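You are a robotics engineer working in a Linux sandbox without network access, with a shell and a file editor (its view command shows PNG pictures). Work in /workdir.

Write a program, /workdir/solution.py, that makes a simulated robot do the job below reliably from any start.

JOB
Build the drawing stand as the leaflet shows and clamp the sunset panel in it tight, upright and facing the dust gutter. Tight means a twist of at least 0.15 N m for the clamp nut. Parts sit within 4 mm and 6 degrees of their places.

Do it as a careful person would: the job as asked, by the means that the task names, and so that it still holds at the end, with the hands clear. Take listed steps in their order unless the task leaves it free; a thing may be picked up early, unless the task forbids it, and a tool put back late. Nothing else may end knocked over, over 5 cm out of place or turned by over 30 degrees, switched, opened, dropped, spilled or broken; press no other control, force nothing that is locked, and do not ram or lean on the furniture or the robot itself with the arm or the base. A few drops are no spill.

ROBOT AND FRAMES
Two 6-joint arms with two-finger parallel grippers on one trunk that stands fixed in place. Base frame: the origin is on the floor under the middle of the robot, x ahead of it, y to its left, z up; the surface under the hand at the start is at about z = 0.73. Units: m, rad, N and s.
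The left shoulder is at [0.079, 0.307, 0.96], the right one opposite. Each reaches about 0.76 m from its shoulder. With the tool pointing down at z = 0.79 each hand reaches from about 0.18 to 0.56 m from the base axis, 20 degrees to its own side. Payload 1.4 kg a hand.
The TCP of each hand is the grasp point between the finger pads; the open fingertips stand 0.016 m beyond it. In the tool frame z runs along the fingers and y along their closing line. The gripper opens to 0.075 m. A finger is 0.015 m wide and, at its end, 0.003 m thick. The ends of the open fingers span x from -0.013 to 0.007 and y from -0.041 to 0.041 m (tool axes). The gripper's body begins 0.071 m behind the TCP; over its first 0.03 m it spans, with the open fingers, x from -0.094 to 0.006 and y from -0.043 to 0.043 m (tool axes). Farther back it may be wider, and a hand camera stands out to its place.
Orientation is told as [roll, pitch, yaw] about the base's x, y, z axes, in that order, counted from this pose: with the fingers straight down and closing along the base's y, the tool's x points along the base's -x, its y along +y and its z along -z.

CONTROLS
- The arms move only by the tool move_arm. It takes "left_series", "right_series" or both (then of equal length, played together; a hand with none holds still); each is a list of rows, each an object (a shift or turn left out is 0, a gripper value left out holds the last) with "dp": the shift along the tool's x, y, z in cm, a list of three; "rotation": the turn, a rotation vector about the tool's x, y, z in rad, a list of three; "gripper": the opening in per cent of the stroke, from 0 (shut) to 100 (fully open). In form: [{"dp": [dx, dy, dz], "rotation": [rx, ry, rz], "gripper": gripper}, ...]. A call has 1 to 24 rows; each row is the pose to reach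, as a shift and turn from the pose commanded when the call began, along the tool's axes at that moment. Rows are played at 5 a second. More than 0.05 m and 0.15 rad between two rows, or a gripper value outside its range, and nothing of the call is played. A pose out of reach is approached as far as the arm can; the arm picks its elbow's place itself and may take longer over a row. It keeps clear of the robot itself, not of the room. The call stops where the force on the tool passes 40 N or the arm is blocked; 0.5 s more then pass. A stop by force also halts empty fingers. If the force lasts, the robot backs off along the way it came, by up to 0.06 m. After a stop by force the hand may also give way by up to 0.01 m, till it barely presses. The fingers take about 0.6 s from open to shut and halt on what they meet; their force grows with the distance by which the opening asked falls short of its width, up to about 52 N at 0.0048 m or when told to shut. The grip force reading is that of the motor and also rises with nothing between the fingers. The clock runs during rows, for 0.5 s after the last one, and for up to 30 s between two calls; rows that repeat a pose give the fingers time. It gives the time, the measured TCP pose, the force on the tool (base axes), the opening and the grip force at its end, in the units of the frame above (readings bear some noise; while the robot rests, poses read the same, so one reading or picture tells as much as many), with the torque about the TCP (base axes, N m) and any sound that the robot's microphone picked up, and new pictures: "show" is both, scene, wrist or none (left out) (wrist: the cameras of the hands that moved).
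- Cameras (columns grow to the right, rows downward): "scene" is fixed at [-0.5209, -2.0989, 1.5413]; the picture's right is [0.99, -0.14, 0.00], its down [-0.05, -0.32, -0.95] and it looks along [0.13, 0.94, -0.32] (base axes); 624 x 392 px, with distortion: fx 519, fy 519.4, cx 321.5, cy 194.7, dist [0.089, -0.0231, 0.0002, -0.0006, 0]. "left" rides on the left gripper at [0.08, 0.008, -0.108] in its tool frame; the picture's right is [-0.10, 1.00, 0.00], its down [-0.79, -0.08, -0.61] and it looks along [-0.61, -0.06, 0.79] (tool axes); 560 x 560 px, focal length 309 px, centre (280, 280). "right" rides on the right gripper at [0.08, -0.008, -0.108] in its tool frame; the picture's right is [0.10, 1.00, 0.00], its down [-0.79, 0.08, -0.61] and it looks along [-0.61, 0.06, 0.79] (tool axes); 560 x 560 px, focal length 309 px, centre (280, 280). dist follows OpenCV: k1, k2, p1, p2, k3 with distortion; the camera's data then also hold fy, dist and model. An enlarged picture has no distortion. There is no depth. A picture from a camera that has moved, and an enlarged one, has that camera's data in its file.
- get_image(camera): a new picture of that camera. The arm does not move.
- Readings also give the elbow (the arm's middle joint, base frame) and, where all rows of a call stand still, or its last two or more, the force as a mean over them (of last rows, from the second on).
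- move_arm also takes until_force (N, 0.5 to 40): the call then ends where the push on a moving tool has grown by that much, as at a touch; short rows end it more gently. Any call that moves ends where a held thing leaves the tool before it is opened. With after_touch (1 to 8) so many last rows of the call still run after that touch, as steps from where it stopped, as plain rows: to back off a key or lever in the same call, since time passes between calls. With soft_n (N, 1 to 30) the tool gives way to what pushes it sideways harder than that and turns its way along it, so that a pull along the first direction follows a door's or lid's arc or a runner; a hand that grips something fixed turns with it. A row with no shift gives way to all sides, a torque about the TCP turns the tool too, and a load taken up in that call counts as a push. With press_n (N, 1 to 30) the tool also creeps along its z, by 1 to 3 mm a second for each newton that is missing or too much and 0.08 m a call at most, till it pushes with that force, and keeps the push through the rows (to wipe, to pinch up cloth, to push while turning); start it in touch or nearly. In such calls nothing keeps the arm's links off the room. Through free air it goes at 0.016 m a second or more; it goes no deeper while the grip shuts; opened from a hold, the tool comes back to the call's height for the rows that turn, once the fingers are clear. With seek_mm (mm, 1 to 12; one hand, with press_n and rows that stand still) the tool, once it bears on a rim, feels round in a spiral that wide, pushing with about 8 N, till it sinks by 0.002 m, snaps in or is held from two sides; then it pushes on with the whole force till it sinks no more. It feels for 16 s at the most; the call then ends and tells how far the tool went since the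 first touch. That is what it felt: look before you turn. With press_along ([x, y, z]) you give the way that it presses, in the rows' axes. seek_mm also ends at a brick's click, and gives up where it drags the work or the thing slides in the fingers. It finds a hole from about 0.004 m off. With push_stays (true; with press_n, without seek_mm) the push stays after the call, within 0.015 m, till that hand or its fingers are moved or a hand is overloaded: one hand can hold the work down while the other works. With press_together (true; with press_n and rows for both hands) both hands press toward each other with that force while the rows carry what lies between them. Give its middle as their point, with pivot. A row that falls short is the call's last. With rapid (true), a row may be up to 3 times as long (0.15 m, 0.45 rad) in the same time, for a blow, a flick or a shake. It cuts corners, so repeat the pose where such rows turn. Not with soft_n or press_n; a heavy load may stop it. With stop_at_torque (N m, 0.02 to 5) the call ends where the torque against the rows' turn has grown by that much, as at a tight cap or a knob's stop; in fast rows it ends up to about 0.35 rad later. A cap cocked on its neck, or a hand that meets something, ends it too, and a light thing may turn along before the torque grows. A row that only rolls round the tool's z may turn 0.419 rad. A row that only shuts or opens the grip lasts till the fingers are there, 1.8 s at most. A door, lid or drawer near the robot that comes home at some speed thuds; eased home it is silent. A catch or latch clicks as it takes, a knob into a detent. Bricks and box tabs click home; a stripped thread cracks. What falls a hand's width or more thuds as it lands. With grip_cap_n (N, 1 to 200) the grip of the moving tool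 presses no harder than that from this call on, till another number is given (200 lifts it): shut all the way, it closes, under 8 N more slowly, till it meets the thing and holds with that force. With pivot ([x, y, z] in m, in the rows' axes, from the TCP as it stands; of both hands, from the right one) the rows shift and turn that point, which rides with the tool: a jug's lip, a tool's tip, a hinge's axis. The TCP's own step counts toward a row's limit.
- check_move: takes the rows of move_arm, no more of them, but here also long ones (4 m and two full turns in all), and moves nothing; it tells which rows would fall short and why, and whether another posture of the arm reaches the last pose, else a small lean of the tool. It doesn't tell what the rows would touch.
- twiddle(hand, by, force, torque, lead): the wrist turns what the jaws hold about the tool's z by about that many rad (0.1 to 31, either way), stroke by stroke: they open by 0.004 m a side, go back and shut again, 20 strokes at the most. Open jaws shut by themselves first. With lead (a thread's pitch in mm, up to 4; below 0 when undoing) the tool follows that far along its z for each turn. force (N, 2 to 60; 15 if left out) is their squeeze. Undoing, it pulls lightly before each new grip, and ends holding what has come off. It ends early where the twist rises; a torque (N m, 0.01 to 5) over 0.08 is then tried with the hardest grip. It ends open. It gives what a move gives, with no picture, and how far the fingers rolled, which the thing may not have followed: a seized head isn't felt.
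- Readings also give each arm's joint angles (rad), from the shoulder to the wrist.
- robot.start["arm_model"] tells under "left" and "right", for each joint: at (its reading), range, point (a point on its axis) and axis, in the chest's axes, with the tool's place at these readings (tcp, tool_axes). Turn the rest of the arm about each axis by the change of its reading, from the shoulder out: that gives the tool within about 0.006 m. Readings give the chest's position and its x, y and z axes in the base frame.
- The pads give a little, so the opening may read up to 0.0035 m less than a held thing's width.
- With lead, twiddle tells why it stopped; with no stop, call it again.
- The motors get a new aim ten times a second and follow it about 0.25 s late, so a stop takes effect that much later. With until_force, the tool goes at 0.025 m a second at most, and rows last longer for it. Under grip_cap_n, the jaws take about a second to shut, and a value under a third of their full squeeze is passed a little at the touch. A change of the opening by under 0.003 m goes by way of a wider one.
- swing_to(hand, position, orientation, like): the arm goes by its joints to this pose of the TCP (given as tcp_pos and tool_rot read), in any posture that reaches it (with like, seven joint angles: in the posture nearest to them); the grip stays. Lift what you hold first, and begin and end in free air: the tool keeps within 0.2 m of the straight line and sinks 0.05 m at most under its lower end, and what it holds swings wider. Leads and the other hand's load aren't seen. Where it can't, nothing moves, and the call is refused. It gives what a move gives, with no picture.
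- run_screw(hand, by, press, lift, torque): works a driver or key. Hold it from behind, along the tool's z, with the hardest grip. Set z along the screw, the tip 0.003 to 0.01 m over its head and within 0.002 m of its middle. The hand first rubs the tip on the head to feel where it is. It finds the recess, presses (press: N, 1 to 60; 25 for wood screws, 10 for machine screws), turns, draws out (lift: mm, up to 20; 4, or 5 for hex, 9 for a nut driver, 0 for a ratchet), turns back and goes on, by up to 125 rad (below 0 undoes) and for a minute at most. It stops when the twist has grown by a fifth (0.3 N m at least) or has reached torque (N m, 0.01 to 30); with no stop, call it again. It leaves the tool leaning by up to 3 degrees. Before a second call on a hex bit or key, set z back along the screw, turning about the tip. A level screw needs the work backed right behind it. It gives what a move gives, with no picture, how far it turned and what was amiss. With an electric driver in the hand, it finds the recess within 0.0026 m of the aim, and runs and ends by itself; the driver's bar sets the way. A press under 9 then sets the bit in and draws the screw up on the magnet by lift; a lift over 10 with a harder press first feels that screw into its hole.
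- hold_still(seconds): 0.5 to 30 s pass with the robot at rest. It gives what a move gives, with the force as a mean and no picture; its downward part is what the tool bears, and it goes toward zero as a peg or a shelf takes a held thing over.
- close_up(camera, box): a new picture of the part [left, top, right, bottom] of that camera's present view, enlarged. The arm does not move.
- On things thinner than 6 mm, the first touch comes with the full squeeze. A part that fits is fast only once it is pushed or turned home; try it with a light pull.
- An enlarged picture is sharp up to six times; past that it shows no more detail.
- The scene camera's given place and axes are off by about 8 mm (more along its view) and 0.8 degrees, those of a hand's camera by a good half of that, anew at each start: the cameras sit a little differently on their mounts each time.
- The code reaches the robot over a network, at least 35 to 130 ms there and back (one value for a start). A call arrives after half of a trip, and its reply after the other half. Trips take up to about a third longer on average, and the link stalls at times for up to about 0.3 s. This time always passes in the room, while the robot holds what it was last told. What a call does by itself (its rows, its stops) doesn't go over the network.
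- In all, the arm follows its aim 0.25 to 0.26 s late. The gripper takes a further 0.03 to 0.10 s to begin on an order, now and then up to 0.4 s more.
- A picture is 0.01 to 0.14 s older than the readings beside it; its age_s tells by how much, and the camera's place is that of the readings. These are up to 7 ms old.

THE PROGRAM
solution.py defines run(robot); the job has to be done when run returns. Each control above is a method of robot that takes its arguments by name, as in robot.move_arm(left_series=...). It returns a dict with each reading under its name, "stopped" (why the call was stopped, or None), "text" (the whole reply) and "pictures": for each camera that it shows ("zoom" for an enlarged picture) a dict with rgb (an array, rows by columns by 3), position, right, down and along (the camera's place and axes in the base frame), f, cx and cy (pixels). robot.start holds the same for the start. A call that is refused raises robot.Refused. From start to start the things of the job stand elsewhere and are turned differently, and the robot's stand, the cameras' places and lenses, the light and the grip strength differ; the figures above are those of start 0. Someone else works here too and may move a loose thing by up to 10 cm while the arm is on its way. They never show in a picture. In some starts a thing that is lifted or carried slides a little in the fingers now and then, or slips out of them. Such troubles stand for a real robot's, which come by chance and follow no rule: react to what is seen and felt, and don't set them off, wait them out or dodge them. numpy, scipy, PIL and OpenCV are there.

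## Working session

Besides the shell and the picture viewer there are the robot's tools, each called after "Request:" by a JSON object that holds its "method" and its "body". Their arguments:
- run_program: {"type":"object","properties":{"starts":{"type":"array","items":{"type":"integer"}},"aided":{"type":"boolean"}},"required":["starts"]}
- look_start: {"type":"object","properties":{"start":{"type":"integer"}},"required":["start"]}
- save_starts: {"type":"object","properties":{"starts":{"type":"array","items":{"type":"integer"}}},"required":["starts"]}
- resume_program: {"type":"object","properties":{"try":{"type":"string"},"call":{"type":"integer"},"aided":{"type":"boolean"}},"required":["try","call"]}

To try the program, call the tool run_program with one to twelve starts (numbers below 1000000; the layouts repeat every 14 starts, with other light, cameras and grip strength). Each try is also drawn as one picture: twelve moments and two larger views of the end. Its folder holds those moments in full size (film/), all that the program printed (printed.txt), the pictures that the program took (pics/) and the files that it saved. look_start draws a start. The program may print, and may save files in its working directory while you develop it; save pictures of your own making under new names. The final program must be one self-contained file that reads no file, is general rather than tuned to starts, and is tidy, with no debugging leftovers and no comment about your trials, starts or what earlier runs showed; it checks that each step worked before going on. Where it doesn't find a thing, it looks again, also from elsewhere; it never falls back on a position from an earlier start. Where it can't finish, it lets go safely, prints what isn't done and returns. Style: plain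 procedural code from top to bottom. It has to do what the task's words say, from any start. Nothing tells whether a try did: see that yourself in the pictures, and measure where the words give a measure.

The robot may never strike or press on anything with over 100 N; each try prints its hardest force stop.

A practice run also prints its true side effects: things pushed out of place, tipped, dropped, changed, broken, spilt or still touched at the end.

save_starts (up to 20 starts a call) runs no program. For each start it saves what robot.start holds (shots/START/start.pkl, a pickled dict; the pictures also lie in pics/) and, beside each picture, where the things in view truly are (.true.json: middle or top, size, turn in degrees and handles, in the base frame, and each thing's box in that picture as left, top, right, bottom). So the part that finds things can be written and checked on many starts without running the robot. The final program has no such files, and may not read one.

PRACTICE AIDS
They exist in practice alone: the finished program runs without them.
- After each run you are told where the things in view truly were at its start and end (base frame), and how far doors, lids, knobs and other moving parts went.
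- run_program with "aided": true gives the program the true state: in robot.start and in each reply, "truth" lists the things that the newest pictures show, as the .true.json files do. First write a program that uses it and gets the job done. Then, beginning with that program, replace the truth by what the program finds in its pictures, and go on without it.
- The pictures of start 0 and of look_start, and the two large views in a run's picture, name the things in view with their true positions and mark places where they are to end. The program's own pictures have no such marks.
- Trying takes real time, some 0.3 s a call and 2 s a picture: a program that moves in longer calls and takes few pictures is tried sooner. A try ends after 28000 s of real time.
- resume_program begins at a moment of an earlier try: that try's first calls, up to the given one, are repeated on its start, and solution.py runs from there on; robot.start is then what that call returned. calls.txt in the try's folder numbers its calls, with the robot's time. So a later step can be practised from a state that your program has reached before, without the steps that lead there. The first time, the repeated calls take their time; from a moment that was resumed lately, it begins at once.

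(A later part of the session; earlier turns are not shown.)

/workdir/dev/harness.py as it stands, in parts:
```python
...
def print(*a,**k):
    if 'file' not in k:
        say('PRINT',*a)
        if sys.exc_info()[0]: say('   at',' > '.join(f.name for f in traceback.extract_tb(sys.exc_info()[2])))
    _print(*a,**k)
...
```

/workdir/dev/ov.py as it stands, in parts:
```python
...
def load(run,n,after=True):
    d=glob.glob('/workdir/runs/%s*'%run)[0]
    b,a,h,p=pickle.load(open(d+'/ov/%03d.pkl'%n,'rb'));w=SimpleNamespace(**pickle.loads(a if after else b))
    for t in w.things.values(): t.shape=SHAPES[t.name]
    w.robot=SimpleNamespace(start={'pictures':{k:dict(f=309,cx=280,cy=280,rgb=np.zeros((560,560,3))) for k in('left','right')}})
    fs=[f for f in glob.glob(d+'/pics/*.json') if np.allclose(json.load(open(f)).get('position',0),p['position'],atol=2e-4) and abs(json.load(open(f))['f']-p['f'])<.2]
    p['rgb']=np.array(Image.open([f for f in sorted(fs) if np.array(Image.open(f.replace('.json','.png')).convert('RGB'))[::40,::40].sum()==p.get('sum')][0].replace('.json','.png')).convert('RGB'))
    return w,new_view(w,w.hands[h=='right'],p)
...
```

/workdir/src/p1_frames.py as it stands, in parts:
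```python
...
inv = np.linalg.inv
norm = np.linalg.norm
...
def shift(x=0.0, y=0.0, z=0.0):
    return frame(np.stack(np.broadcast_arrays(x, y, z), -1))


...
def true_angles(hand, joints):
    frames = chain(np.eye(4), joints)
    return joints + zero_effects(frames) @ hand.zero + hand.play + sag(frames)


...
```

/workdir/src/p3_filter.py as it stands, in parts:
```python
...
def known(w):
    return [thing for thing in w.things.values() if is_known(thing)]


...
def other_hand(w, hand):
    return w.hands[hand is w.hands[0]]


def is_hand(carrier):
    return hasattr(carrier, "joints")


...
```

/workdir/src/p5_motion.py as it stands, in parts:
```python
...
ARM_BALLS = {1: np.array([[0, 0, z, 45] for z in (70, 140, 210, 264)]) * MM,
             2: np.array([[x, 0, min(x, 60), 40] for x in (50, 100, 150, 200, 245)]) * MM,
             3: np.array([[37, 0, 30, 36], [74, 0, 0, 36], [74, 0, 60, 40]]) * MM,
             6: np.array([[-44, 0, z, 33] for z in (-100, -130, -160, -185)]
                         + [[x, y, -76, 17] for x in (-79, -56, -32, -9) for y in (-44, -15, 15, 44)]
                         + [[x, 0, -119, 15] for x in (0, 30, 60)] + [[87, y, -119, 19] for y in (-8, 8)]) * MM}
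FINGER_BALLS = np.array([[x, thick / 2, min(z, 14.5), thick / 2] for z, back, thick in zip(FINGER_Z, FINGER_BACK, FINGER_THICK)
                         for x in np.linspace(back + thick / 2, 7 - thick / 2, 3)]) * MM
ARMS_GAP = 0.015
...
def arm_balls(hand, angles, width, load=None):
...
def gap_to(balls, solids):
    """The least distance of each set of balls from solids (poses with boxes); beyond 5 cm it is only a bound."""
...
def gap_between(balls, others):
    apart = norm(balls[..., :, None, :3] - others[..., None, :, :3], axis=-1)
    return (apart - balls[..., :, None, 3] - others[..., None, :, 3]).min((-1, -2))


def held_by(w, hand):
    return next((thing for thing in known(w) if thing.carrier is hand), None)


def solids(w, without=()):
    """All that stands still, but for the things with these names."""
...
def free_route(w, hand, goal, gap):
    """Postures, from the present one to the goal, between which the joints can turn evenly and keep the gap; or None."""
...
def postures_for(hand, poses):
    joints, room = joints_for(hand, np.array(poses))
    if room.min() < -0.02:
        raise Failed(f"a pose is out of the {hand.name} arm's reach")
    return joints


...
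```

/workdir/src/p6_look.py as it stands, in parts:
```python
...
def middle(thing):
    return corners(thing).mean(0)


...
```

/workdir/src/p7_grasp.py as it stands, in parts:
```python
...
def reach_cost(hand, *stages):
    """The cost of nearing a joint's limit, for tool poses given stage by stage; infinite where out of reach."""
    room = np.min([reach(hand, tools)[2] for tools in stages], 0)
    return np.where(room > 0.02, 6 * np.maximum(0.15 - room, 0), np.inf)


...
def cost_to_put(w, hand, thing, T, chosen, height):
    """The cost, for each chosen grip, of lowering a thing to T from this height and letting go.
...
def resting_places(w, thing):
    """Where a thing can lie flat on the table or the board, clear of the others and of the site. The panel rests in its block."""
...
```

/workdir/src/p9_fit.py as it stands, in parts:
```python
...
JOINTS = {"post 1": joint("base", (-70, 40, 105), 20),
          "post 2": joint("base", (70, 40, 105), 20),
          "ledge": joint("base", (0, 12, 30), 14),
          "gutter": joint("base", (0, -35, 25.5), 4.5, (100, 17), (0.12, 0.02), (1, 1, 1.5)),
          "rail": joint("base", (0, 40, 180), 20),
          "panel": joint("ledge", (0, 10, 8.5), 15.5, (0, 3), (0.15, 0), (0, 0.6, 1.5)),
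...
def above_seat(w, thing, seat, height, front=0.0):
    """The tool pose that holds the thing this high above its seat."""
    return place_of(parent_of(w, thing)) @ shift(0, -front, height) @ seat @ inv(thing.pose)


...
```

View /workdir/tmp/a.png

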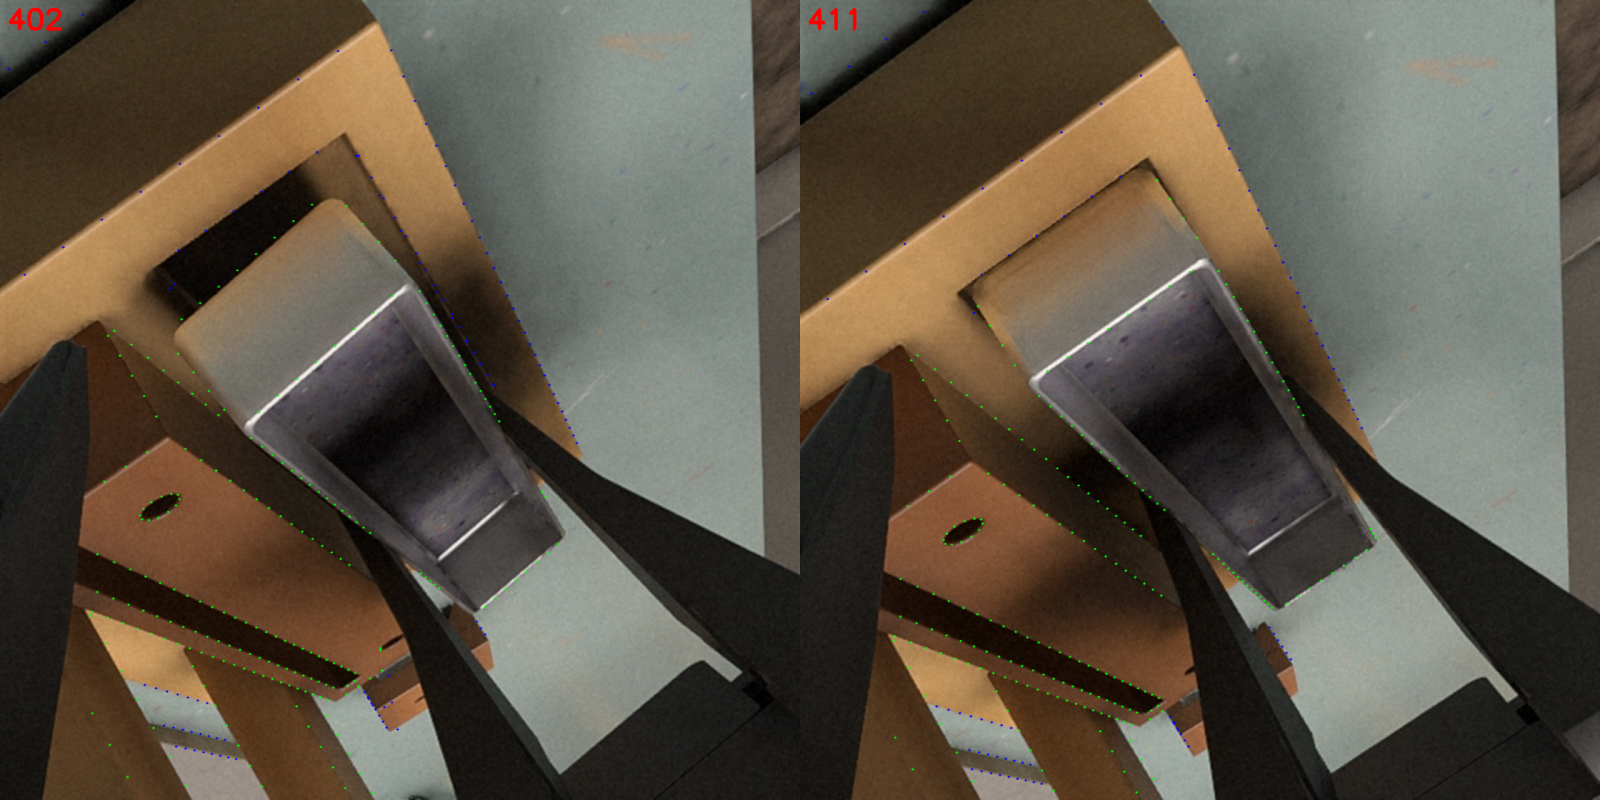

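```bash
cd /workdir/dev && cat > t_way.py <<'E'
from ov import *
def why(w,hand,j):
    other=other_hand(w,hand);b=arm_balls(hand,true_angles(hand,j),hand.width,held_by(w,hand))
    names=['plat','table']+[t.name for t in known(w) if not is_hand(t.carrier)]+['neigh']
    out=[]
    for n,s in zip(names,solids(w)):
        g=gap_to(b[:,None],[s]);out.append((round(g.min()*1e3,1),n,int(g.argmin())))
    o=arm_balls(other,true_angles(other,other.joints),other.width,held_by(w,other))
    out.append((round((gap_between(b,o)-ARMS_GAP)*1e3,1),'arm',0))
    return sorted(out)[:3]
if __name__=='__main__':
  print({k:len(v) for k,v in ARM_BALLS.items()},2*len(FINGER_BALLS))
  for run,n in (('042_start20',198),('042_start26',184),('042_start26',981),('042_start26',578)):
    w,v=load(run,n);hand=[h for h in w.hands if held_by(w,h)][0];t=held_by(w,hand)
    front=0.04 if t.kind in ("ledge", "panel") else 0
    goal=postures_for(hand, above_seat(w, t, t.seat, JOINTS[t.name].entry + 0.018, front))
    if n==578:
        places=resting_places(w,t);costs = reach_cost(hand, places @ inv(t.pose)) + norm(places[:, :3, 3] - middle(t), axis=1)
        p=[p for p in places[np.argsort(costs)[:60]] if np.isfinite(cost_to_put(w, hand, t, p, [t.grips_tried[-1][1]], 0.04)[0])][0]
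        goal=postures_for(hand, shift(z=0.035) @ p @ inv(t.pose))
    print(run,n,t.name,hand.joints,why(w,hand,hand.joints),'\n   ',goal,why(w,hand,goal))
    for gap in(.015,.01,.005):
        t0=time.time();print('  ',gap,[ (lambda r:r is not None and len(r))(free_route(w,hand,goal,gap)) for _ in range(4)],'%.1fs'%((time.time()-t0)/4))
E
OMP_NUM_THREADS=1 python t_way.py; grep -B12 "PRINT Trouble: a pose" ../runs/042_start19/dev.txt | sed 's/  */ /g' | cut -c1-160;  grep -A1 "PRINT Trouble: a pose" ../runs/042_start19/dev.txt; grep -i "stop" ../runs/042_start24/dev.txt | cut -c1-300 | head -5
```

```text
{1: 4, 2: 5, 3: 3, 6: 25} 54
042_start20 198 gutter [-0.57  0.24  0.75  0.63  0.43 -1.56] [(np.float64(19.2), 'plat', 36), (np.float64(38.9), 'board', 95), (np.float64(42.4), 'table', 95)] 
    [-1.11  0.6   0.19  0.32 -0.21  0.48] [(np.float64(8.1), 'ledge', 39), (np.float64(10.9), 'plat', 20), (np.float64(14.7), 'post 2', 19)]
   0.015 [False, False, False, False] 4.6s
   0.01 [False, False, False, False] 4.4s
   0.005 [False, False, False, False] 4.2s
042_start26 184 ledge [-0.11  0.73 -0.06  0.89 -0.15  1.4 ] [(np.float64(45.1), 'board', 95), (np.float64(54.4), 'table', 95), (np.float64(63.1), 'neigh', 91)] 
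    [-1.    0.77 -0.17  0.82 -0.08  0.48] [(np.float64(8.5), 'post 1', 31), (np.float64(12.3), 'post 2', 19), (np.float64(23.2), 'base', 101)]
   0.015 [False, 4, False, False] 4.0s
   0.01 [4, False, False, 4] 3.9s
   0.005 [4, 4, 4, 4] 3.5s
042_start26 981 panel [-0.32  1.24 -0.64  0.93  1.01  1.52] [(np.float64(9.2), 'block', 154), (np.float64(35.2), 'nut', 88), (np.float64(36.3), 'board', 196)] 
    [-0.2   0.49  0.76  0.62  0.97  1.11] [(np.float64(20.1), 'ledge', 98), (np.float64(27.0), 'gutter', 189), (np.float64(33.8), 'base', 98)]
   0.015 [False, False, False, False] 6.7s
   0.01 [False, False, 4, False] 7.2s
   0.005 [False, False, False, 3] 7.0s
042_start26 578 gutter [-1.01  0.79 -0.03  0.5  -0.18  0.46] [(np.float64(0.6), 'base', 127), (np.float64(6.6), 'ledge', 51), (np.float64(10.3), 'post 2', 19)] 
    [-0.57  1.13 -0.74  1.   -0.27  0.91] [(np.float64(34.4), 'board', 133), (np.float64(44.0), 'table', 137), (np.float64(55.0), 'post 1', 16)]
   0.015 [False, False, False, False] 3.4s
   0.01 [False, False, False, False] 3.6s
   0.005 [False, False, False, False] 4.0s
233 TAKE rail right [ -0.5 0. 20. -137. 0. 3138.6] skew 0.00 cost 0.5 True
234 mv l21 p[ 281.5 379.2 1070.7] F[1. 0.2 1.6] M[0.01, -0.07, -0.02] w41.1 g0 
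235 mv l1 p[ 281.6 379.2 1070.8] F[-0.6 0. -2.1] M[0.02, -0.03, 0.0] w75.0 g0 
236 mv r18 p[ 287.9 -312.3 799.9] F[ 1.8 -0.3 -1.7] M[0.04, -0.02, 0.03] w74.6 g0 
237 LOOK r f309 board 97,79/2/36 rail 96,88/1/125 base 91,83/2/69 ledge 96,86/0/29
238 mv r4 p[ 289.2 -314. 771.2] F[-0.4 0.3 1.3] M[0.0, 0.01, 0.01] w45.6 g0 
239 LOOK r f309 rail 95,85/0/121 base 96,88/1/52
240 mv r11 p[ 288.6 -313.7 750.6] F[ 0.2 0.1 -0.5] M[-0.01, 0.0, -0.01] w45.6 g0 
241 mv r1 p[ 288.5 -313.7 750.6] F[-0.3 0. 0.8] M[0.03, 0.03, -0.01] w21.3 g56 
242 mv r6 p[ 289.9 -314.2 798.4] F[ 0.6 0.2 -1.5] M[-0.02, -0.02, -0.03] w22.4 g0 
243 LOOK r f309 base 90,81/1/64 rail 67,66/16/79
243 in hand [ 0.9 -1. 21.6 -0.7 -373.7 -5.6]
243 PRINT Trouble: a pose is out of the right arm's reach
243 PRINT Trouble: a pose is out of the right arm's reach
243    at attempt > next_move > next_move > add_part > fit_part > bring_over_seat > postures_for
57  mv l1 p[376.1   2.3 795. ] F[-2.2  1.   0.3] M[-0.03, -0.06, 0.02] w30.4 g0 r1 p[ 264.9 -112.9  774.6] F[-1.  -2.4  2.3] M[0.01, 0.03, 0.02] w13.9 g0  stopped in row 1 (right hand): the force on the tool passed its limit at 44 N (the readings are from after the stop); the commanded pose is now t
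58  mv l3 p[375.5  11.2 824.6] F[ 0.5  0.3 -0.4] M[-0.01, -0.02, -0.03] w30.4 g0 r3 p[ 272.4 -105.5  811.4] F[-0.3 -0.2 -2.3] M[0.0, -0.04, -0.02] w13.9 g0   stops so far: 1, the hardest at 44 N
61  mv l14 p[ 281.   381.1 1069.6] F[1.4 1.2 2.3] M[-0.03, 0.01, -0.03] w30.4 g0   stops so far: 1, the hardest at 44 N
62  mv l1 p[ 279.9  380.7 1068.9] F[ 0.1  0.  -0.1] M[0.0, 0.0, 0.01] w74.9 g0   stops so far: 1, the hardest at 44 N
63  mv r16 p[ 278.2 -381.  1068.1] F[ 0.8  0.3 -0.2] M[-0.06, -0.06, 0.01] w13.9 g0   stops so far: 1, the hardest at 44 N
```

```bash
cd /workdir && cat src/p8_build.py; sed -n '/^26 CARRY/,/^42/p' runs/042_start26/dev.txt | sed 's/  */ /g' | cut -c1-220
```

```text
# ---------------------------------------------------------------- the stand

def building_site(w):
    """On the table before the drawing board, the gutter's recess towards the robot: there the hands reach every step."""
    board = place_of(w.things["board"])
    edge = board[:3, 3] + board[:3, 0] * (-0.1 - board[1, 3]) / board[1, 0]
    return shift(min(edge[0] - 0.072, 0.325), -0.1, TABLE_Z) @ turn(Z, heading(board))


def peg_grip(base_pose, peg, yaw, tilt):
    """Tool poses that pinch one of the base's pegs (-1 or 1) with the fingertips."""
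    spot = base_pose @ shift(0.08 * peg, 0.005, 0.0375)
    return spot @ turn(Z, yaw) @ turn(Y, -tilt) @ DOWN @ shift(-0.001 - 0.003 * tilt, 0, -0.0105)


def on_site(w):
    base, board = w.things["base"], w.things["board"]
    off = untwist(inv(building_site(w)) @ base.pose)
    return norm(off[:2]) < 0.02 and abs(off[5]) < 0.12 and outline_gap(base, base.pose[None], board.pose, board.shape.bounds) > 0


def carry_way(w, A, B):
    """The base's poses as it is lifted at A, carried no higher than the other parts demand, and lowered at B."""
    balls, around = thing_balls(w.things["base"]), solids(w, ["base"])
    balls[:, 2] = np.minimum(balls[:, 2], 0.03)
    for height in (0.757, 0.78, 0.8):
        over = [shift(*T[:2, 3], height) @ turn(Z, heading(T)) for T in (A, B)]
        if gap_to(moved_balls(between(*over, 30), balls), around).min() > 0.012:
            return np.array([A, over[0], *between(*over, 5), B])
    return None


def plan_carry(w, start, goal):
    """How to carry the base: the way, the cost, and for each hand its peg, its yaws along the way and its tilt."""
    best, way = SimpleNamespace(cost=np.inf), carry_way(w, start, goal)
    yaw, roll, tilt = (v.ravel() for v in np.meshgrid(np.arange(18) * PI / 9, (-1.2, -0.6, 0, 0.6, 1.2), (0, 0.25, 0.5, 0.7)))
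    yaws = yaw + np.array([0, 0, 0.2, 0.4, 0.6, 0.8, 1, 1])[:, None] * roll
    for left_peg in (-1, 1):
        if way is None or (way[:, 1, 0] * left_peg).min() < -0.45:
            continue
        options = []
        for hand in w.hands:
            tools = peg_grip(way[:, None], left_peg * hand.side, yaws, tilt)
            costs = reach_cost(hand, *tools, shift(z=0.03) @ tools[0], shift(z=0.04) @ tools[-1]) + 0.3 * abs(roll) + 1.5 * tilt
            costs = touch_cost(w, hand, costs, np.full(len(costs), 0.02), ["base"], *tools[[0, 1, 3, 5, 7]])
            cheapest = np.argsort(costs)[:25]
            balls = arm_balls(hand, reach(hand, tools[:, cheapest])[0], 0)[..., :-len(finger_balls(0)), :]
            options.append((cheapest, costs[cheapest], balls))
        (lefts, left_costs, left_balls), (rights, right_costs, right_balls) = options
        gap = np.min([gap_between(a[:, None], b) for a, b in zip(left_balls, right_balls)], 0)
        total = left_costs[:, None] + right_costs + np.where(gap > ARMS_GAP, 60 * np.maximum(0.04 - gap, 0), np.inf)
        i, j = np.unravel_index(total.argmin(), total.shape)
        cost = total[i, j] + 15 * (way[1, 2, 3] - TABLE_Z)
        if cost < best.cost:
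            holds = [(left_peg * hand.side, yaws[:, k], tilt[k]) for hand, k in zip(w.hands, (lefts[i], rights[j]))]
            best = SimpleNamespace(cost=cost, way=way, holds=holds)
    return best


def plan_base_move(w):
    """The carry to the building site or, where the hands have to take a new hold, to a stop on the way there."""
    base, site = w.things["base"], building_site(w)
    best = plan_carry(w, base.pose, site)
    if best.cost < 3.5:
        return best
    x, y, yaw = (v.ravel() for v in np.meshgrid(np.arange(0.32, 0.45, 0.03), np.arange(-0.08, 0.1, 0.04), np.arange(24) * PI / 12))
    stops = rested(w, base, shift(x, y, TABLE_Z) @ turn(Z, yaw))
    turns = abs(wrap(yaw - [[heading(base.pose)], [heading(site)]]))
    order = np.argsort(10 * np.hypot(x - 0.33, y) + (turns ** 2).sum(0) + w.random.random(len(x)))
    for count, stop in enumerate(stops[order][free_room(w, base, stops[order]) > 0.012][:120]):
        if count > 12 and best.cost < 4 + 0.05 * count:
            break
        first = plan_carry(w, base.pose, stop)
        if first.cost + 1 < best.cost:
            first.cost += 0.5 + plan_carry(w, stop, site).cost
            best = min(best, first, key=lambda carry: carry.cost)
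    if not np.isfinite(best.cost):
        raise Failed("the hands cannot bring the base to the building site")
    return best


def move_both(w, poses, pace, opening=None):
    """Take both tools together, in straight pieces, through their lists of poses."""
    poses = [[aimed_pose(hand), *way] for hand, way in zip(w.hands, poses)]
    rows = [[], []]
    for k in range(1, len(poses[0])):
        steps = np.array([untwist(inv(way[k - 1]) @ way[k]) for way in poses])
        count = int(max(norm(steps[:, :3], axis=1).max(), norm(steps[:, 3:], axis=1).max() / 5) / pace) + 1
        for own, hand, way in zip(rows, w.hands, poses):
            own += list(postures_for(hand, between(way[k - 1], way[k], count)))
    return play(w, list(zip(w.hands, rows)), opening)


def unwind(w, tools):
    """Fingers that have rolled round the pegs hold the base askew: roll them back till the pegs are where these tool poses have them."""
    pegs = frame((tools @ shift(0.001, 0, 0.0105))[:, :3, 3])
    for _ in range(3):
        lags = [heading(tool_pose(hand) @ inv(T)) for hand, T in zip(w.hands, tools)]
        if max(map(abs, lags)) < 0.02:
            break
        tools = pegs @ turn(Z, 1.3 * np.array(lags)) @ inv(pegs) @ tools
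        move_both(w, tools[:, None], 0.006)
    return tools


def carry_base(w, carry):
    """Pinch a peg of the base with each hand and carry it. If a peg slips out, put it down there and then."""
    base, goal = w.things["base"], carry.way[-1]

    def grips(way):
        return np.array([peg_grip(way, peg, yaws, tilt) for peg, yaws, tilt in carry.holds])

    for hand in w.hands:
        park(w, hand)
    for hand, tools in zip(w.hands, grips(base.pose)):
        travel(w, hand, postures_for(hand, shift(z=0.03) @ tools[0]), 0.03)
    add_doubt(w, base, NUDGED)
    if not all([look(w, hand, base) for hand in w.hands]):
        raise Failed("the base is not where it was")
    ways = grips(np.array([base.pose, *carry.way[1:-1], shift(z=0.003) @ goal]))
    stopped = move_both(w, ways[:, :1], 0.006) or move_both(w, ways[:, :1], 0.006, 0)
    for stage, pace in ((slice(1, 2), 0.008), (slice(2, -1), 0.015)):
        stopped = stopped or min(hand.width for hand in w.hands) < 0.001 or move_both(w, ways[:, stage], pace)
    tools = np.array([tool_pose(hand) for hand in w.hands])
    if stopped:
        tools[:, 2, 3] = np.minimum(tools[:, 2, 3], ways[:, 0, 2, 3] + 0.006)
    else:
        tools = frame((ways[:, -1] - ways[:, -2])[:, :3, 3]) @ unwind(w, ways[:, -2])
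    move_both(w, tools[:, None], 0.005)
    move_both(w, [[aimed_pose(hand)] for hand in w.hands], 0.006, 0.03)
    move_both(w, shift(z=0.04) @ tools[:, None], 0.015)
    if stopped:
        goal = carry.way[norm(ways[0][:, :2, 3] - tools[0, :2, 3], axis=1).argmin()]
        assume(w, base, None, shift(*goal[:2, 3], BOARD_Z) @ turn(Z, heading(goal)), [0.02, 0.02, 0.005, 0.05, 0.05, 0.2])
        raise Failed("the hands lost their hold on the base")
    assume(w, base, None, goal, [0.004, 0.004, 0.003, 0.04, 0.04, 0.04])
    if not any([look(w, hand, base) for hand in w.hands]):
        raise Failed("the base did not arrive")
    if on_site(w):
        flat = shift(*base.pose[:2, 3], TABLE_Z) @ turn(Z, heading(base.pose))
        assume(w, base, None, flat, [0.002, 0.002, 0.0005, 0.002, 0.002, 0.01])


def place_base(w):
    """One move towards having the base on the building site: a part out of its way, or the base itself."""
    base, site = w.things["base"], building_site(w)
    for thing in known(w):
        if thing.kind in GRIPS and outline_gap(base, site[None], place_of(thing), thing.shape.bounds) < 0.012:
            move = plan_move(w, thing)
            take(w, thing, move)
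            put_down(w, thing, move.goal)
            return
    carry_base(w, plan_base_move(w))


26 CARRY [436.4 -38.1 740.2] [350.1 0. 735.5] cost 3.4
27 mv l1 p[ 279. 378.9 1070.2] F[-0.1 -0.6 0. ] M[0.01, -0.01, 0.03] w75.0 g0 
28 mv r3 p[ 277.4 -378.3 1070.5] F[ 1.5 -1. 1.6] M[0.03, 0.02, 0.06] w75.0 g0 
29 mv l16 p[513.4 -9.4 817.5] F[-5.1 2.7 0.7] M[0.04, 0.02, 0.05] w75.0 g0 
30 mv l1 p[514.7 -11.2 818.6] F[-4.5 0.6 -0.4] M[-0.02, -0.04, 0.0] w30.2 g0 
31 mv r23 p[357.4 -35.2 820.3] F[1. 0.4 1.5] M[-0.03, 0.03, -0.04] w75.0 g0 
32 mv r1 p[357.5 -34.4 819.2] F[-1.5 -1.5 0.6] M[-0.01, -0.04, -0.03] w30.1 g0 
33 LOOK l f309 base 94,94/1/197 panel 96,68/2/52 rail 80,73/1/25 block 94,90/1/54 post2 84,75/5/52 board 96,80/0/27 post1 89,82/2/68
34 LOOK r f309 base 92,91/1/162 ledge 96,88/1/183 board 85,71/4/34
35 mv l5 p[511.9 -7.1 786.8] F[-4.9 1.4 1.8] M[0.01, 0.07, 0.01] w30.2 g0 r5 p[357.7 -35.7 791.2] F[-0.1 -0.1 0.7] M[-0.02, 0.03, -0.02] w30.1 g0 
36 mv l1 p[511.9 -7.7 786. ] F[-4.8 1.8 0.7] M[-0.02, -0.18, -0.01] w5.3 g53 r1 p[359.2 -34.5 790.1] F[-0.8 0.4 1.9] M[-0.07, 0.08, 0.0] w5.5 g53 
37 mv l3 p[506.7 -3.8 793.9] F[ 0.8 -1.9 -6.8] M[-0.02, -0.23, 0.01] w5.3 g53 r3 p[353.9 -33.2 799.5] F[ 0. 0.1 -7. ] M[0.03, 0.17, 0.01] w5.5 g53 
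38 mv l10 p[472.9 -8.3 801.3] F[-0.9 0.2 0. ] M[-0.01, -0.02, 0.0] w0.0 g37 r10 p[309.9 9.2 802.2] F[ 1.8 2.4 -0.5] M[0.0, -0.02, -0.02] w6.4 g0 stopped in row 7 (left hand): the held thing left the tool; the commanded p
39 mv l2 p[473.9 -8.5 794. ] F[0. 0.1 0.7] M[0.0, -0.01, -0.01] w0.0 g38 r2 p[310.2 9. 798.1] F[-1.2 -1. 0.9] M[-0.02, 0.0, 0.01] w0.0 g40 
40 mv l1 p[473.6 -8.7 793.9] F[-0.1 0.5 2.4] M[0.02, -0.03, 0.01] w30.0 g0 r1 p[310. 9.2 797.3] F[-0.7 -0.7 0.7] M[0.02, 0.02, 0.01] w30.0 g0 
41 mv l3 p[472.1 -8.8 829.3] F[ 0.4 -0.1 -1.6] M[0.01, -0.03, -0.03] w30.0 g0 r3 p[311.1 8.3 835.1] F[-0.3 0.1 -1. ] M[-0.01, -0.03, -0.06] w30.0 g0 
41 PRINT Trouble: the hands lost their hold on the base
41 at attempt > next_move > next_move > place_base > carry_base > carry_base
42 mv r20 p[ 282.6 -381.5 1069.1] F[ 0.4 -1.4 0.5] M[-0.06, -0.01, 0.02] w30.0 g0 
```

```bash
cd /workdir && sed -n '/^26 CARRY/,/^61/p' runs/042_start24/dev.txt | grep -v LOOK| sed 's/  */ /g' | cut -c1-170 | sed -n '8,40p'; grep -v " mv\|LOOK\|CHECKP\|slide\|stroke\|FIND\|STEP\|   at" runs/042_start24/dev.txt | sed 's/  */ /g' | cut -c1-110 | tail -42
```

```text
155 home [ 0.5 -0.4 0.9 0.5 -0.4 0.9 0.5 -0.4 0.9 0.5 -0.4 1. ]
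159 released True [ 1.1 -0.8 0.2 1. -0.8 0.2 1. -0.7 0.2 1.1 -0.7 0.2]
159 TAKE ledge left [ 0. -0. 22. 0. -0. 3141.6] skew 0.00 cost 5.5 [285. 180. 730.]
170 in hand [ 2.4 -0.1 1.6 -7.9 4.3 -2.7]
176 TAKE ledge right [ 31. -0. 21.9 273.8 -0. 3129.6] skew 0.00 cost 3.8 True
186 in hand [ 2.3 0.1 -1.6 0.3 3.4 8.6]
197 lowered [ 1 -1] [-1.1 -1.2 10.1 -1.2 -1.2 10.1 -1.2 -0.6 10.2 -1.1 -0.6 10.2]
202 home [ 0.1 -0.3 0.1 0.1 -0.3 0.1 0.1 -0.2 0.7 0.1 -0.2 0.6]
206 released True [ 0.2 -0.4 0.1 0.1 -0.4 -0. 0.1 -0.2 0.4 0.2 -0.2 0.6]
206 TAKE gutter left [ -5.1 0. 24.9 0. -436.3 0. ] skew 0.00 cost 0.4 True
216 in hand [-1.2 0.2 -2.6 -5.8 9.7 10.2]
228 lowered [ 1 -1] [-1.5 0.6 0.6 -1.5 0.6 0.6 -1.5 0.3 -1. -1.5 0.3 -1. ]
232 home [-1.5 -0.6 -2. -1.5 -0.6 -1.9 -1.5 -0.9 -0.7 -1.5 -0.9 -0.8]
236 released True [-1.3 -0.8 -1.8 -1.3 -0.8 -1.8 -1.3 -1.1 -0.7 -1.3 -1.1 -0.7]
236 TAKE rail right [ 4.2 -0. 18.2 1202.2 -0. 2902.5] skew 0.00 cost 0.5 True
247 in hand [-1. 0.4 -1.6 -4.3 0.4 -0. ]
259 lowered [-1 -1] [ 2.6 -0.9 12.5 2.7 -0.9 12.3 2.7 -1.8 14.4 2.6 -1.8 14.5]
265 home [ 0.8 -0.7 1.4 0.8 -0.7 1.6 0.8 -0.3 0.6 0.8 -0.3 0.5]
269 released True [-0.4 -0.1 1.1 -0.3 -0.1 1.1 -0.3 -1.1 0.1 -0.4 -1.1 0.1]
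269 TAKE panel left [ -90.6 0. 72.8 0. -1309. 0. ] skew 0.30 cost 1.6 True
280 in hand [ 0.1 -0. -0.3 -1.2 -0.5 -6.6]
296 lowered [-1 -1] [ 4. 1.9 17.3 4.1 1.9 17.4 4. -0.6 20.5 4. -0.5 20.4]
298 stuck [ 3. 1.6 14.8 3.1 1.6 14.9 3.1 0. 17.5 3. 0. 17.4]
339 lowered [ 1 -1] [-4.2 0.2 6.2 -4.3 0.2 6.1 -4.3 3.3 3.7 -4.2 3.3 3.8]
343 home [-1.6 -0.7 -0.4 -1.6 -0.7 -0.4 -1.6 -1.2 1.9 -1.6 -1.2 1.9]
347 released True [ 0.8 -0.7 1.6 0.8 -0.7 1.6 0.8 -1. 2. 0.8 -1. 2. ]
347 TAKE clamp left [ 3.9 -0. 19.6 1074.5 -0. 2952.1] skew 0.00 cost 2.2 [495. -90. 739.]
357 in hand [ -2.5 0.2 -1.8 -11.6 -8.7 4.7]
363 TAKE clamp right [ 1. -0. 20.9 273.8 -0. 3129.6] skew 0.00 cost 0.1 True
373 in hand [ 2.3 0. -3.8 -1.1 1. -5.2]
386 lowered [-1 -1] [-0.1 -0.8 19.9 -0.1 -0.9 19.9]
393 home [ 0.3 -0.3 -0.2 0.3 -0.2 0.1]
397 released True [ 0.2 -0.2 -0.1 0.2 -0.1 -0.2]
424 TAKE nut right [ 1.2 1.2 18.8 -205.5 -85.1 -2348.8] skew 0.00 cost 0.1 True
432 PRINT Trouble: the nut slipped out of the fingers
460 TAKE nut right [ -1.2 -1.2 18.8 68.5 -165.5 783.4] skew 0.00 cost 0.1 True
469 in hand [ -2.1 0.2 1.8 -3.4 106.3 0.4]
486 lowered [ 1 -1] [-0.1 -1.3 3.8 -0.1 -1.2 3.7]
490 home [ 0.7 1.2 -0.2 0.7 1.1 -0.3]
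494 released True [0.2 0.1 0.1 0.2 0.1 0.1]
651 PRINT The stand is built and the panel is clamped; the nut took 0.39 N m.
651 END real 1774s
```

```bash
cd /workdir && cat src/p6z_find.py
```

```text
# ---------------------------------------------------------------- finding things

WORK_AREA = np.array([[0.17, 0.8], [-0.7, 0.62]])
# Colour bands: from and to which share of a thing's height, and there the least and the most of its tints
# over those of the surroundings. The panel shows blue sea below and purple sky above.
WOOD = [(0.14, 0.86, (0.3, 0.1), (2.5, 1.3))]
COLOURS = {"gutter": [(0.14, 0.86, (-0.8, -0.8), (0.05, -0.04))], "nut": [(0.14, 0.86, (0.3, 0.45), (5, 5))],
           "board": [(0.14, 0.86, (-0.5, -0.5), (0.5, 0.5))],
           "panel": [(0.3, 0.38, (-2, -2), (-0.1, 0)), (0.8, 0.95, (-0.25, -0.7), (0.45, -0.02))]}
# Things that are set out with their front towards the worker: the least cosine of their turn away from that.
FACING = {"board": 0.9, "panel": 0.0}
# Wood shows its edges best, and a thing that is known no longer misleads the search for the next.
SEARCH_ORDER = ("base", "board", "ledge", "post 1", "post 2", "rail", "block", "panel", "clamp", "gutter", "nut")
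# Postures of the left arm that show the table; the right arm takes their mirror images.
SURVEY = np.array([[-0.7, -0.15, -0.05, 1.42, 0, -0.5], [-0.3, 0.35, -0.15, 1.25, -0.15, 1.3],
                   [-0.35, 0.28, 0.08, 0.7, -0.7, 0.7], [-0.55, 0.4, -0.7, 1.42, 0.15, -0.4],
                   [0.2, 0.35, -0.65, 1.42, 0, 0.1], [0.3, -0.2, 0.15, 1.42, 0, 0]])
# Turns that change a thing's looks only a little.
LOOKALIKES = {"clamp": (PI / 2, PI, -PI / 2), "ledge": (PI,)}


def rested(w, thing, poses):
    """Poses on the table, raised where they lie on the drawing board and tilted where they lie across its edge."""
    board = w.things["board"]
    if board.pose is None:
        return poses if thing is board else shift(z=0.008) @ poses
    local = inv(board.pose) @ poses
    outward = np.array([[0, -1, 0], [1, 0, 0], [-1, 0, 0]])
    beyond = corners(thing, local) @ outward.T - [0, 0.37, 0.37]
    side = beyond.mean(1).argmax(1)
    beyond = beyond[np.arange(len(poses)), :, side]
    near, far, step = beyond.min(1), beyond.max(1), BOARD_Z - TABLE_Z
    angle = np.where((near < 0) & (near + far > 0), np.arctan2(step, far), 0)
    edge = frame(outward[side] * [0.37, 0, 0])
    tilt = twist(np.c_[0 * local[:, :3, 3], angle[:, None] * np.cross([0, 0, 1], outward[side])])
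    return board.pose @ shift(z=step * (near < 0)) @ edge @ tilt @ inv(edge) @ local


def slots(w):
    """The two poses in which the panel can stand in its block."""
    return w.things["block"].pose @ SYMMETRIES["block"] @ RESTING["panel"]


def plain_edges(form, lying):
    """The edge samples of a shape in a resting pose that can be seen from most sides."""
    eyes = inv(turn(Z, np.arange(8) * PI / 4 + 0.3) @ shift(0.4, 0, 0.5)) @ lying
    hidden = [hidden_by(apply(T, form.edges[:, :3]), T, form.boxes, -0.0001) for T in eyes]
    return form.edges[(np.mean(hidden, 0) < 0.3) & (form.edges[:, 6] == 0)]


def pose_distance(thing, A, B):
    """About how far the ends of a thing lie apart in two poses, minding that it may be symmetric."""
    lever = np.r_[np.ptp(thing.shape.bounds, axis=1) / 2, 1]
    return np.min([norm((A - B @ same) * lever, axis=(-1, -2)) for same in SYMMETRIES[thing.kind]], 0)


def mark_open_ground(w, view):
    """Note the pixels of a view that show the work area and nothing known yet, and the edge pixels among them."""
    camera, board = camera_pose(view.hand), w.things["board"]
    blockers = sight_blockers(w, view.hand, board) + ([] if board.pose is None else [(inv(camera) @ board.pose, NEIGHBOURS)])
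    grid = np.stack(np.meshgrid(*[np.arange(3.5, view.size, 8)] * 2), -1)
    spots = on_level(view, camera, grid.reshape(-1, 2), BOARD_Z)
    free = in_sight(view, apply(inv(camera), spots), blockers) & (box_distance(spots[:, :2], WORK_AREA[None]) < 0.15)
    view.free = cv2.resize(free.reshape(grid.shape[:2]).astype(np.uint8), (view.size, view.size)) > 0
    view.free_edges = view.edge_pixels[view.free[pixel_of(view, view.edge_pixels[:, 0])]]


def on_level(view, camera, uv, height):
    """Where the rays through picture points come down to this height."""
    rays = np.insert((uv - view.centre) / view.f, 2, 1, -1) @ camera[:3, :3].T
    return camera[:3, 3] + rays * (camera[2, 3] - height) / np.maximum(-rays[..., 2:], 0.01)


def edge_support(view, camera, edges, poses, blur):
    """How well edge samples, at each of these poses in the room, lie on edges that run their way and not across it."""
    uv, normals = edge_normals(view, inv(camera) @ poses, edges[:, :3], edges[:, 3:6])
    pixels, sector = pixel_of(view, uv), sector_of(normals)
    seen = (abs(uv - view.size / 2) < view.size / 2 - 2).all(-1) & view.free[pixels]
    along, across = (1 / (1 + (view.distance[(k % DIRECTIONS, *pixels)] / (4 * blur)) ** 2) for k in (sector, sector + DIRECTIONS // 2))
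    return ((along - 0.35 * across) * seen).sum(-1) / (seen.sum(-1) + 0.25 * len(edges))


def possible(w, thing, places):
    """Which of these places on the table can be the thing's. The nuts beside the other kit belong to that."""
    allowed = (box_distance(places[:, :2, 3], WORK_AREA[None]) < 0) & (places[:, 0, 1] > FACING.get(thing.kind, -2))
    if thing.kind == "nut" and is_known(w.things["board"]):
        allowed &= apply(inv(w.things["board"].pose), places[:, :3, 3])[:, 0] > -0.3
    return allowed


def guesses(w, view, thing, lying, count):
    """Likely resting poses of a thing in one view, with their support.

    Edge samples of the thing are laid on edge pixels at random, and the best of these poses are improved.
    """
    camera, edges = camera_pose(view.hand), plain_edges(thing.shape, lying)
    points, along = apply(lying, edges[:, :3]), edges[:, 3:6] @ lying[:3, :3].T
    sample = w.random.choice(np.flatnonzero(abs(along[:, 2]) < 0.3), count)
    heights = points[sample, 2, None, None] + (TABLE_Z if thing.kind == "board" else BOARD_Z - 0.003)
    spots = on_level(view, camera, w.random.choice(view.free_edges, count), heights)
    way = spots[:, 1] - spots[:, 0]
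    yaw = np.arctan2(way[:, 1], way[:, 0]) - np.arctan2(along[sample, 1], along[sample, 0]) + PI * w.random.integers(2, size=count)
    places = shift(*spots[:, 0, :2].T, TABLE_Z) @ turn(Z, yaw) @ shift(*-points[sample, :2].T)
    places = places[possible(w, thing, places)]
    size = norm(np.ptp(thing.shape.bounds, axis=1))
    for blur, keep, samples in ((4, 30, 36), (3, 14, 50), (2, 6, 70), (1.5, 3, 100)):
        if len(places) == 0:
            return []
        poses = rested(w, thing, places @ lying)
        support = edge_support(view, camera, w.random.permutation(edges)[:samples], poses, blur)
        ranked, best = np.argsort(-support)[:400], []
        while len(ranked) and len(best) < keep:
            best.append(ranked[0])
            ranked = ranked[pose_distance(thing, poses[ranked], poses[ranked[0]]) > 0.012]
        x, y, swing = w.random.normal(size=(3, 40, len(best))) * np.linspace(0, 1.5 * blur * MM, 40)[:, None]
        places = (places[best] @ shift(x, y) @ turn(Z, 2 * swing / size)).reshape(-1, 4, 4)
    return list(zip(support[best], poses[best]))


def colour_fits(w, view, thing, T):
    """Whether a thing at T has the right colours in a view."""
    blockers, bounds, verdicts = sight_blockers(w, view.hand, thing), thing.shape.bounds, []
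    for bottom, top, low, high in COLOURS.get(thing.kind, WOOD):
        inside = bounds[:, 0] + w.random.uniform([0.14, 0.14, bottom], [0.86, 0.86, top], (80, 3)) * np.ptp(bounds, axis=1)
        points = apply(inv(camera_pose(view.hand)) @ T, inside)
        points = points[in_sight(view, points, blockers)]
        if len(points) >= 8:
            colours = tints(view.picture["rgb"][pixel_of(view, project(view, points))]) - view.tint
            verdicts.append(((colours > low) & (colours < high)).all(1).mean() > 0.4)
    return any(verdicts) and all(verdicts)


def evidence(w, thing, views):
    """Follow a guess through the views, the first being the one that it came from. Tells how well they bear it out."""
    total, coloured = 0, []
    for view in views:
        recall(w, view.postures)
        fit = fit_thing(w, view, thing)
        if fit and fit.count >= 25:
            total += witness(thing, fit)
            if fit.share > 0.55 and fit.support > 0.25 and fit.surprise < 30:
                learn(w, fit.G, fit.change, fit.information)
                coloured.append(colour_fits(w, view, thing, place_of(thing)))
        if total <= 0 or not coloured:
            return 0
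    inside = moved_balls(place_of(thing), thing_balls(thing))
    if thing.kind != "board" and gap_to(inside, solids(w, [thing.name, "board", "panel", "block"])[2:]) < -0.006:
        total /= 3
    return total * min(2 * np.mean(coloured), 1)


def find(w, thing, views, least):
    """Search the views for a thing that rests on the table or the board. Gives the weight of the evidence.

    If no place has more for it than `least`, all stays as it was.
    """
    unchanged = snapshot(w)
    thing.pose, thing.carrier, found, tried = None, None, [], []
    before, postures, block = snapshot(w), [hand.joints for hand in w.hands], w.things["block"]
    for view in views:
        recall(w, view.postures)
        mark_open_ground(w, view)
        likely = guesses(w, view, thing, RESTING.get(thing.kind, np.eye(4)), 3000) if len(view.free_edges) else []
        if thing.kind == "panel" and is_known(block):
            slotted = slots(w) @ turn(X, w.random.uniform(-0.06, 0.06))
            likely += [(0.9, T) for T in slotted[possible(w, thing, slotted)]]
        found += [(support, T, view) for support, T in likely if colour_fits(w, view, thing, T)]
    doubt, tilt = 0.008 if known(w) else 0.04, 0.001 if thing.kind in ("board", "block") else 0.06

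    def try_out(T, view):
        roll_back(w, before)
        assume(w, thing, None, T, [doubt, doubt, 0.05 * tilt + 0.0003, tilt, tilt, 0.06])
        weight = evidence(w, thing, sorted(views, key=lambda v: (v is not view, v.hand is not view.hand)))
        tried.append(SimpleNamespace(weight=weight, state=snapshot(w), guess=T, view=view, pose=thing.pose))

    for _, T, view in sorted(found, key=lambda guess: -guess[0]):
        if len(tried) < 10 and sum(pose_distance(thing, T, trial.guess) < 0.015 for trial in tried) < 2:
            try_out(T, view)
    best = max(tried, key=lambda trial: trial.weight, default=None)
    if best and thing.kind in LOOKALIKES:
        for angle in LOOKALIKES[thing.kind]:
            try_out(best.pose @ turn(Z, angle), best.view)
        best = max(tried, key=lambda trial: trial.weight)
    better = best is not None and best.weight > least
    roll_back(w, best.state if better else unchanged)
    recall(w, postures)
    return best.weight if better else None


def look_around(w, spread):
    """Pictures of the whole work area from above all that stands on it, each with the fits of the known things."""
    for hand in w.hands:
        park(w, other_hand(w, hand))
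        for posture in [] if held_by(w, hand) else SURVEY * [hand.side, 1, 1, 1, hand.side, hand.side]:
            options = posture + w.random.normal(size=(40, 6)) * np.linspace(spread, 0.35, 40)[:, None]
            options = np.clip(options, JOINT_LOW + 0.11, JOINT_HIGH - 0.11)
            balls = arm_balls(hand, true_angles(hand, options), STROKE)
            above = ((balls[..., 2] - balls[..., 3] > 0.94) & (balls[..., 0] < 0.55)).all(1)
            for joints in options[above & (clearance(w, hand, options) > 0.02)][:1]:
                travel(w, hand, joints, STROKE)
                view = take_view(w, hand)
                if not hand.sees_fingers:
                    hand.sees_fingers = follow_fingers(w, view)
                view.fits = follow_things(w, view)
                yield view


def survey(w):
    """Look round, from new places each time, until every loose thing has been seen where it is."""
    unsure = [w.things[name] for name in SEARCH_ORDER if w.things[name].carrier is None]
    for spread in (0.05 * bool(known(w)), 0.2, 0.2, 0.3):
        views = list(look_around(w, spread))
        weights = {t.name: sum(witness(t, v.fits[t.name]) for v in views if t.name in v.fits) for t in unsure}
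        for thing in unsure + unsure:
            if weights[thing.name] < 0.8:
                weights[thing.name] = find(w, thing, views, max(weights[thing.name] + 0.1, 0.3)) or weights[thing.name]
        unsure = [thing for thing in unsure if weights[thing.name] < 0.3 or thing.trust < 0]
        if not unsure:
            return
    missing = [thing.name for thing in unsure if thing.trust <= 0]
    if missing:
        raise Failed("cannot find the " + " and the ".join(missing))
```

```bash
cd /workdir && awk '$1>=44 && $1<=60' runs/042_start24/dev.txt | grep -v LOOK| sed 's/  */ /g' | cut -c1-170; awk '$1>=296 && $1<=339' runs/042_start24/dev.txt | grep -v LOOK| sed 's/  */ /g' | cut -c1-70
```

```text
44 mv r9 p[ 280.7 -380.1 1066.3] F[ 0.4 0.3 -1.7] M[0.01, -0.04, -0.03] w38.9 g0 
45 mv r1 p[ 280.6 -379.8 1066.7] F[ 0.5 0.8 -1.2] M[0.01, 0.0, -0.02] w74.9 g0 
46 mv l15 p[502.1 42.8 827.1] F[-1. 0.8 -0.5] M[0.05, 0.03, -0.04] w74.9 g0 
47 mv l1 p[503. 42. 826.] F[-3.7 2.3 -0.4] M[0.0, 0.02, 0.04] w30.0 g0 
48 mv r16 p[347. 50.9 805.9] F[0.5 0.8 1.6] M[-0.05, 0.05, 0.0] w74.9 g0 
49 mv r1 p[347. 50.5 805.1] F[-0.4 -1.5 1.1] M[-0.02, 0.01, 0.01] w30.4 g0 
52 mv l6 p[513.5 36.6 791.9] F[-5.9 2.1 4.2] M[-0.03, 0.02, 0.0] w30.0 g0 r6 p[358.4 47.9 774.1] F[-0.8 0.1 2.7] M[0.03, 0.04, -0.01] w30.4 g0 
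53 mv l1 p[513.6 36.2 791.6] F[-3.9 1.7 1.6] M[0.04, -0.06, 0.08] w5.3 g60 r1 p[357.4 50.7 774.5] F[-0.6 0.9 2.5] M[-0.11, 0.1, -0.16] w5.3 g60 
54 mv l3 p[513.4 33.7 796.1] F[-8.8 2.5 -7.6] M[-0.16, -0.09, 0.08] w5.3 g60 r3 p[355.3 44.3 790.8] F[ 1.6 1.1 -7.6] M[0.05, -0.04, 0.12] w5.3 g60 
55 mv l15 p[379. 6.1 798.3] F[ 2.8 -3.2 -4.2] M[-0.23, -0.02, 0.0] w5.3 g60 r15 p[ 270.6 -111.6 788.7] F[-0.3 1.1 -6.9] M[0.09, -0.03, -0.04] w5.3 g60 
56 mv l5 p[376.4 5.1 792. ] F[-0.1 -2. 13.8] M[0.22, 0.15, -0.05] w5.3 g60 r5 p[ 267.7 -113.1 774.3] F[ -5.4 -15.7 28.2] M[0.11, -0.53, 0.1] w5.6 g60 
57 mv l1 p[376.1 2.3 795. ] F[-2.2 1. 0.3] M[-0.03, -0.06, 0.02] w30.4 g0 r1 p[ 264.9 -112.9 774.6] F[-1. -2.4 2.3] M[0.01, 0.03, 0.02] w13.9 g0 stopped in row 1 (right h
58 mv l3 p[375.5 11.2 824.6] F[ 0.5 0.3 -0.4] M[-0.01, -0.02, -0.03] w30.4 g0 r3 p[ 272.4 -105.5 811.4] F[-0.3 -0.2 -2.3] M[0.0, -0.04, -0.02] w13.9 g0 stops so far: 1, t
60 carried [ 9.6 3.6 2.3 -4.6 -6.7 27. ]
60 CHECKPOINT 60 real 214s
60 STEP ['post 1']
60 CARRY [315.8 -49.4 736.9] [ 325. -100. 730.] cost 0.4
296 mv l24 p[348.4 -18.5 857. ] F[-1.2 0.5 4. ] M[0.12, 0.06, -0.02] w
296 lowered [-1 -1] [ 4. 1.9 17.3 4.1 1.9 17.4 4. -0.6 20.5 4. -0.5 20
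298 stuck [ 3. 1.6 14.8 3.1 1.6 14.9 3.1 0. 17.5 3. 0. 17.4]
299 mv l7 p[347.9 -18.6 857.1] F[-0.8 0.6 3.2] M[0.17, 0.04, -0.03] w5
300 mv l8 p[348.9 -17.3 858.1] F[ 0.6 -1.2 -0.6] M[0.09, -0.06, 0.0] w
301 mv l13 p[340.2 -13.4 853.5] F[ 3.5 -6.4 -5.4] M[-0.05, -0.02, -0.0
302 mv l9 p[340.5 -12.4 857.9] F[-1.2 -0.3 -0.5] M[0.09, -0.04, 0.0] w
303 mv l8 p[339.4 -13. 858.2] F[ 0.5 -0.5 -2.4] M[0.16, -0.01, 0.0] w5
304 mv l8 p[342.3 -14.6 860.3] F[-1. 0.8 -0.3] M[0.16, 0.0, 0.04] w5.6
305 mv l8 p[340.2 -13.6 859. ] F[ 1.9 -0.7 -1.7] M[0.13, -0.02, -0.03]
306 mv l8 p[340.7 -15.6 860.3] F[ 1.1 0.2 -0.9] M[0.14, 0.03, -0.02] w
307 mv l8 p[341.2 -14.2 860.4] F[-1.1 1.6 -0.1] M[0.09, -0.02, 0.01] w
310 mv l8 p[340.5 -11.9 859.8] F[ 0.8 -1.5 -2.7] M[0.08, -0.05, 0.03] 
311 mv l8 p[338.4 -13.1 860.1] F[-1. 0.9 0.3] M[0.04, 0.07, 0.0] w5.6 
312 mv l8 p[338.7 -13.2 860.6] F[-0.8 0.4 -1.2] M[0.16, -0.04, -0.09] 
313 mv l8 p[339.5 -12.5 860.1] F[-0.9 0.8 -1.1] M[0.13, -0.04, -0.06] 
314 mv l8 p[340.8 -12.2 861.1] F[-1. -0.9 -3.4] M[-0.06, 0.04, 0.03] w
315 mv l8 p[339.1 -13.9 859.8] F[-1.5 2.8 0.6] M[0.06, 0.05, -0.07] w5
316 mv l8 p[338.7 -13.2 859.3] F[-2. 2.1 3.1] M[0.38, 0.07, -0.12] w5.
317 mv l8 p[339.3 -14.1 859.7] F[-1.8 2. 0.7] M[-0.2, 0.06, 0.06] w5.6
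318 mv l8 p[339.7 -12.8 860.3] F[0.5 0.9 0.6] M[-0.14, 0.04, -0.06] w5
321 mv l10 p[340.4 -12.9 859.5] F[-1.5 0.5 0.3] M[0.06, -0.02, -0.11] 
322 mv l8 p[340.6 -13.4 859.6] F[-1.6 2.4 0.2] M[0.01, 0.06, -0.13] w5
323 mv l8 p[339.8 -14. 859.9] F[-1. 2. -0.7] M[0.03, 0.01, -0.11] w5.6
324 mv l8 p[340.8 -12.4 859.2] F[-0.2 -0.6 0.4] M[0.16, 0.08, -0.07] w
325 mv l8 p[339.7 -14. 860. ] F[-1.1 1.1 -0.5] M[0.1, 0.04, -0.12] w5.
326 mv l8 p[339.5 -14.6 860.5] F[-1.2 3. -1.1] M[0.2, 0.03, -0.13] w5.
327 mv l8 p[340.1 -13.8 860.7] F[ 1.6 -0.9 -3.1] M[0.12, 0.04, -0.08] 
330 mv l10 p[340.1 -12.6 860.1] F[-0.4 0. -1.3] M[0.18, 0.06, -0.09] w
331 mv l8 p[342. -13.7 865.2] F[-0.3 0.7 0.9] M[0.11, 0.04, -0.02] w5.
332 mv l9 p[341.6 -12.7 864.2] F[ 1.6 -1.1 -2.8] M[0.1, -0.03, -0.01] 
333 mv l8 p[339.9 -13. 863.4] F[ 1.2 -0.6 -0.4] M[-0.05, 0.03, 0.0] w5
334 mv l8 p[340.6 -13.2 863.5] F[ 0.3 0. -2.1] M[-0.06, -0.05, 0.0] w5
335 mv l8 p[340.3 -12.4 863.8] F[-0.3 1.2 -2.5] M[-0.02, -0.03, 0.0] w
336 mv l8 p[339.9 -12.9 863.4] F[ 0.7 0.3 -0.5] M[-0.13, 0.01, 0.0] w5
339 mv l24 p[348.8 -12.5 847.4] F[0.7 0.4 0.3] M[0.11, 0.0, 0.02] w5.6
339 lowered [ 1 -1] [-4.2 0.2 6.2 -4.3 0.2 6.1 -4.3 3.3 3.7 -4.2 3.3 3
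```

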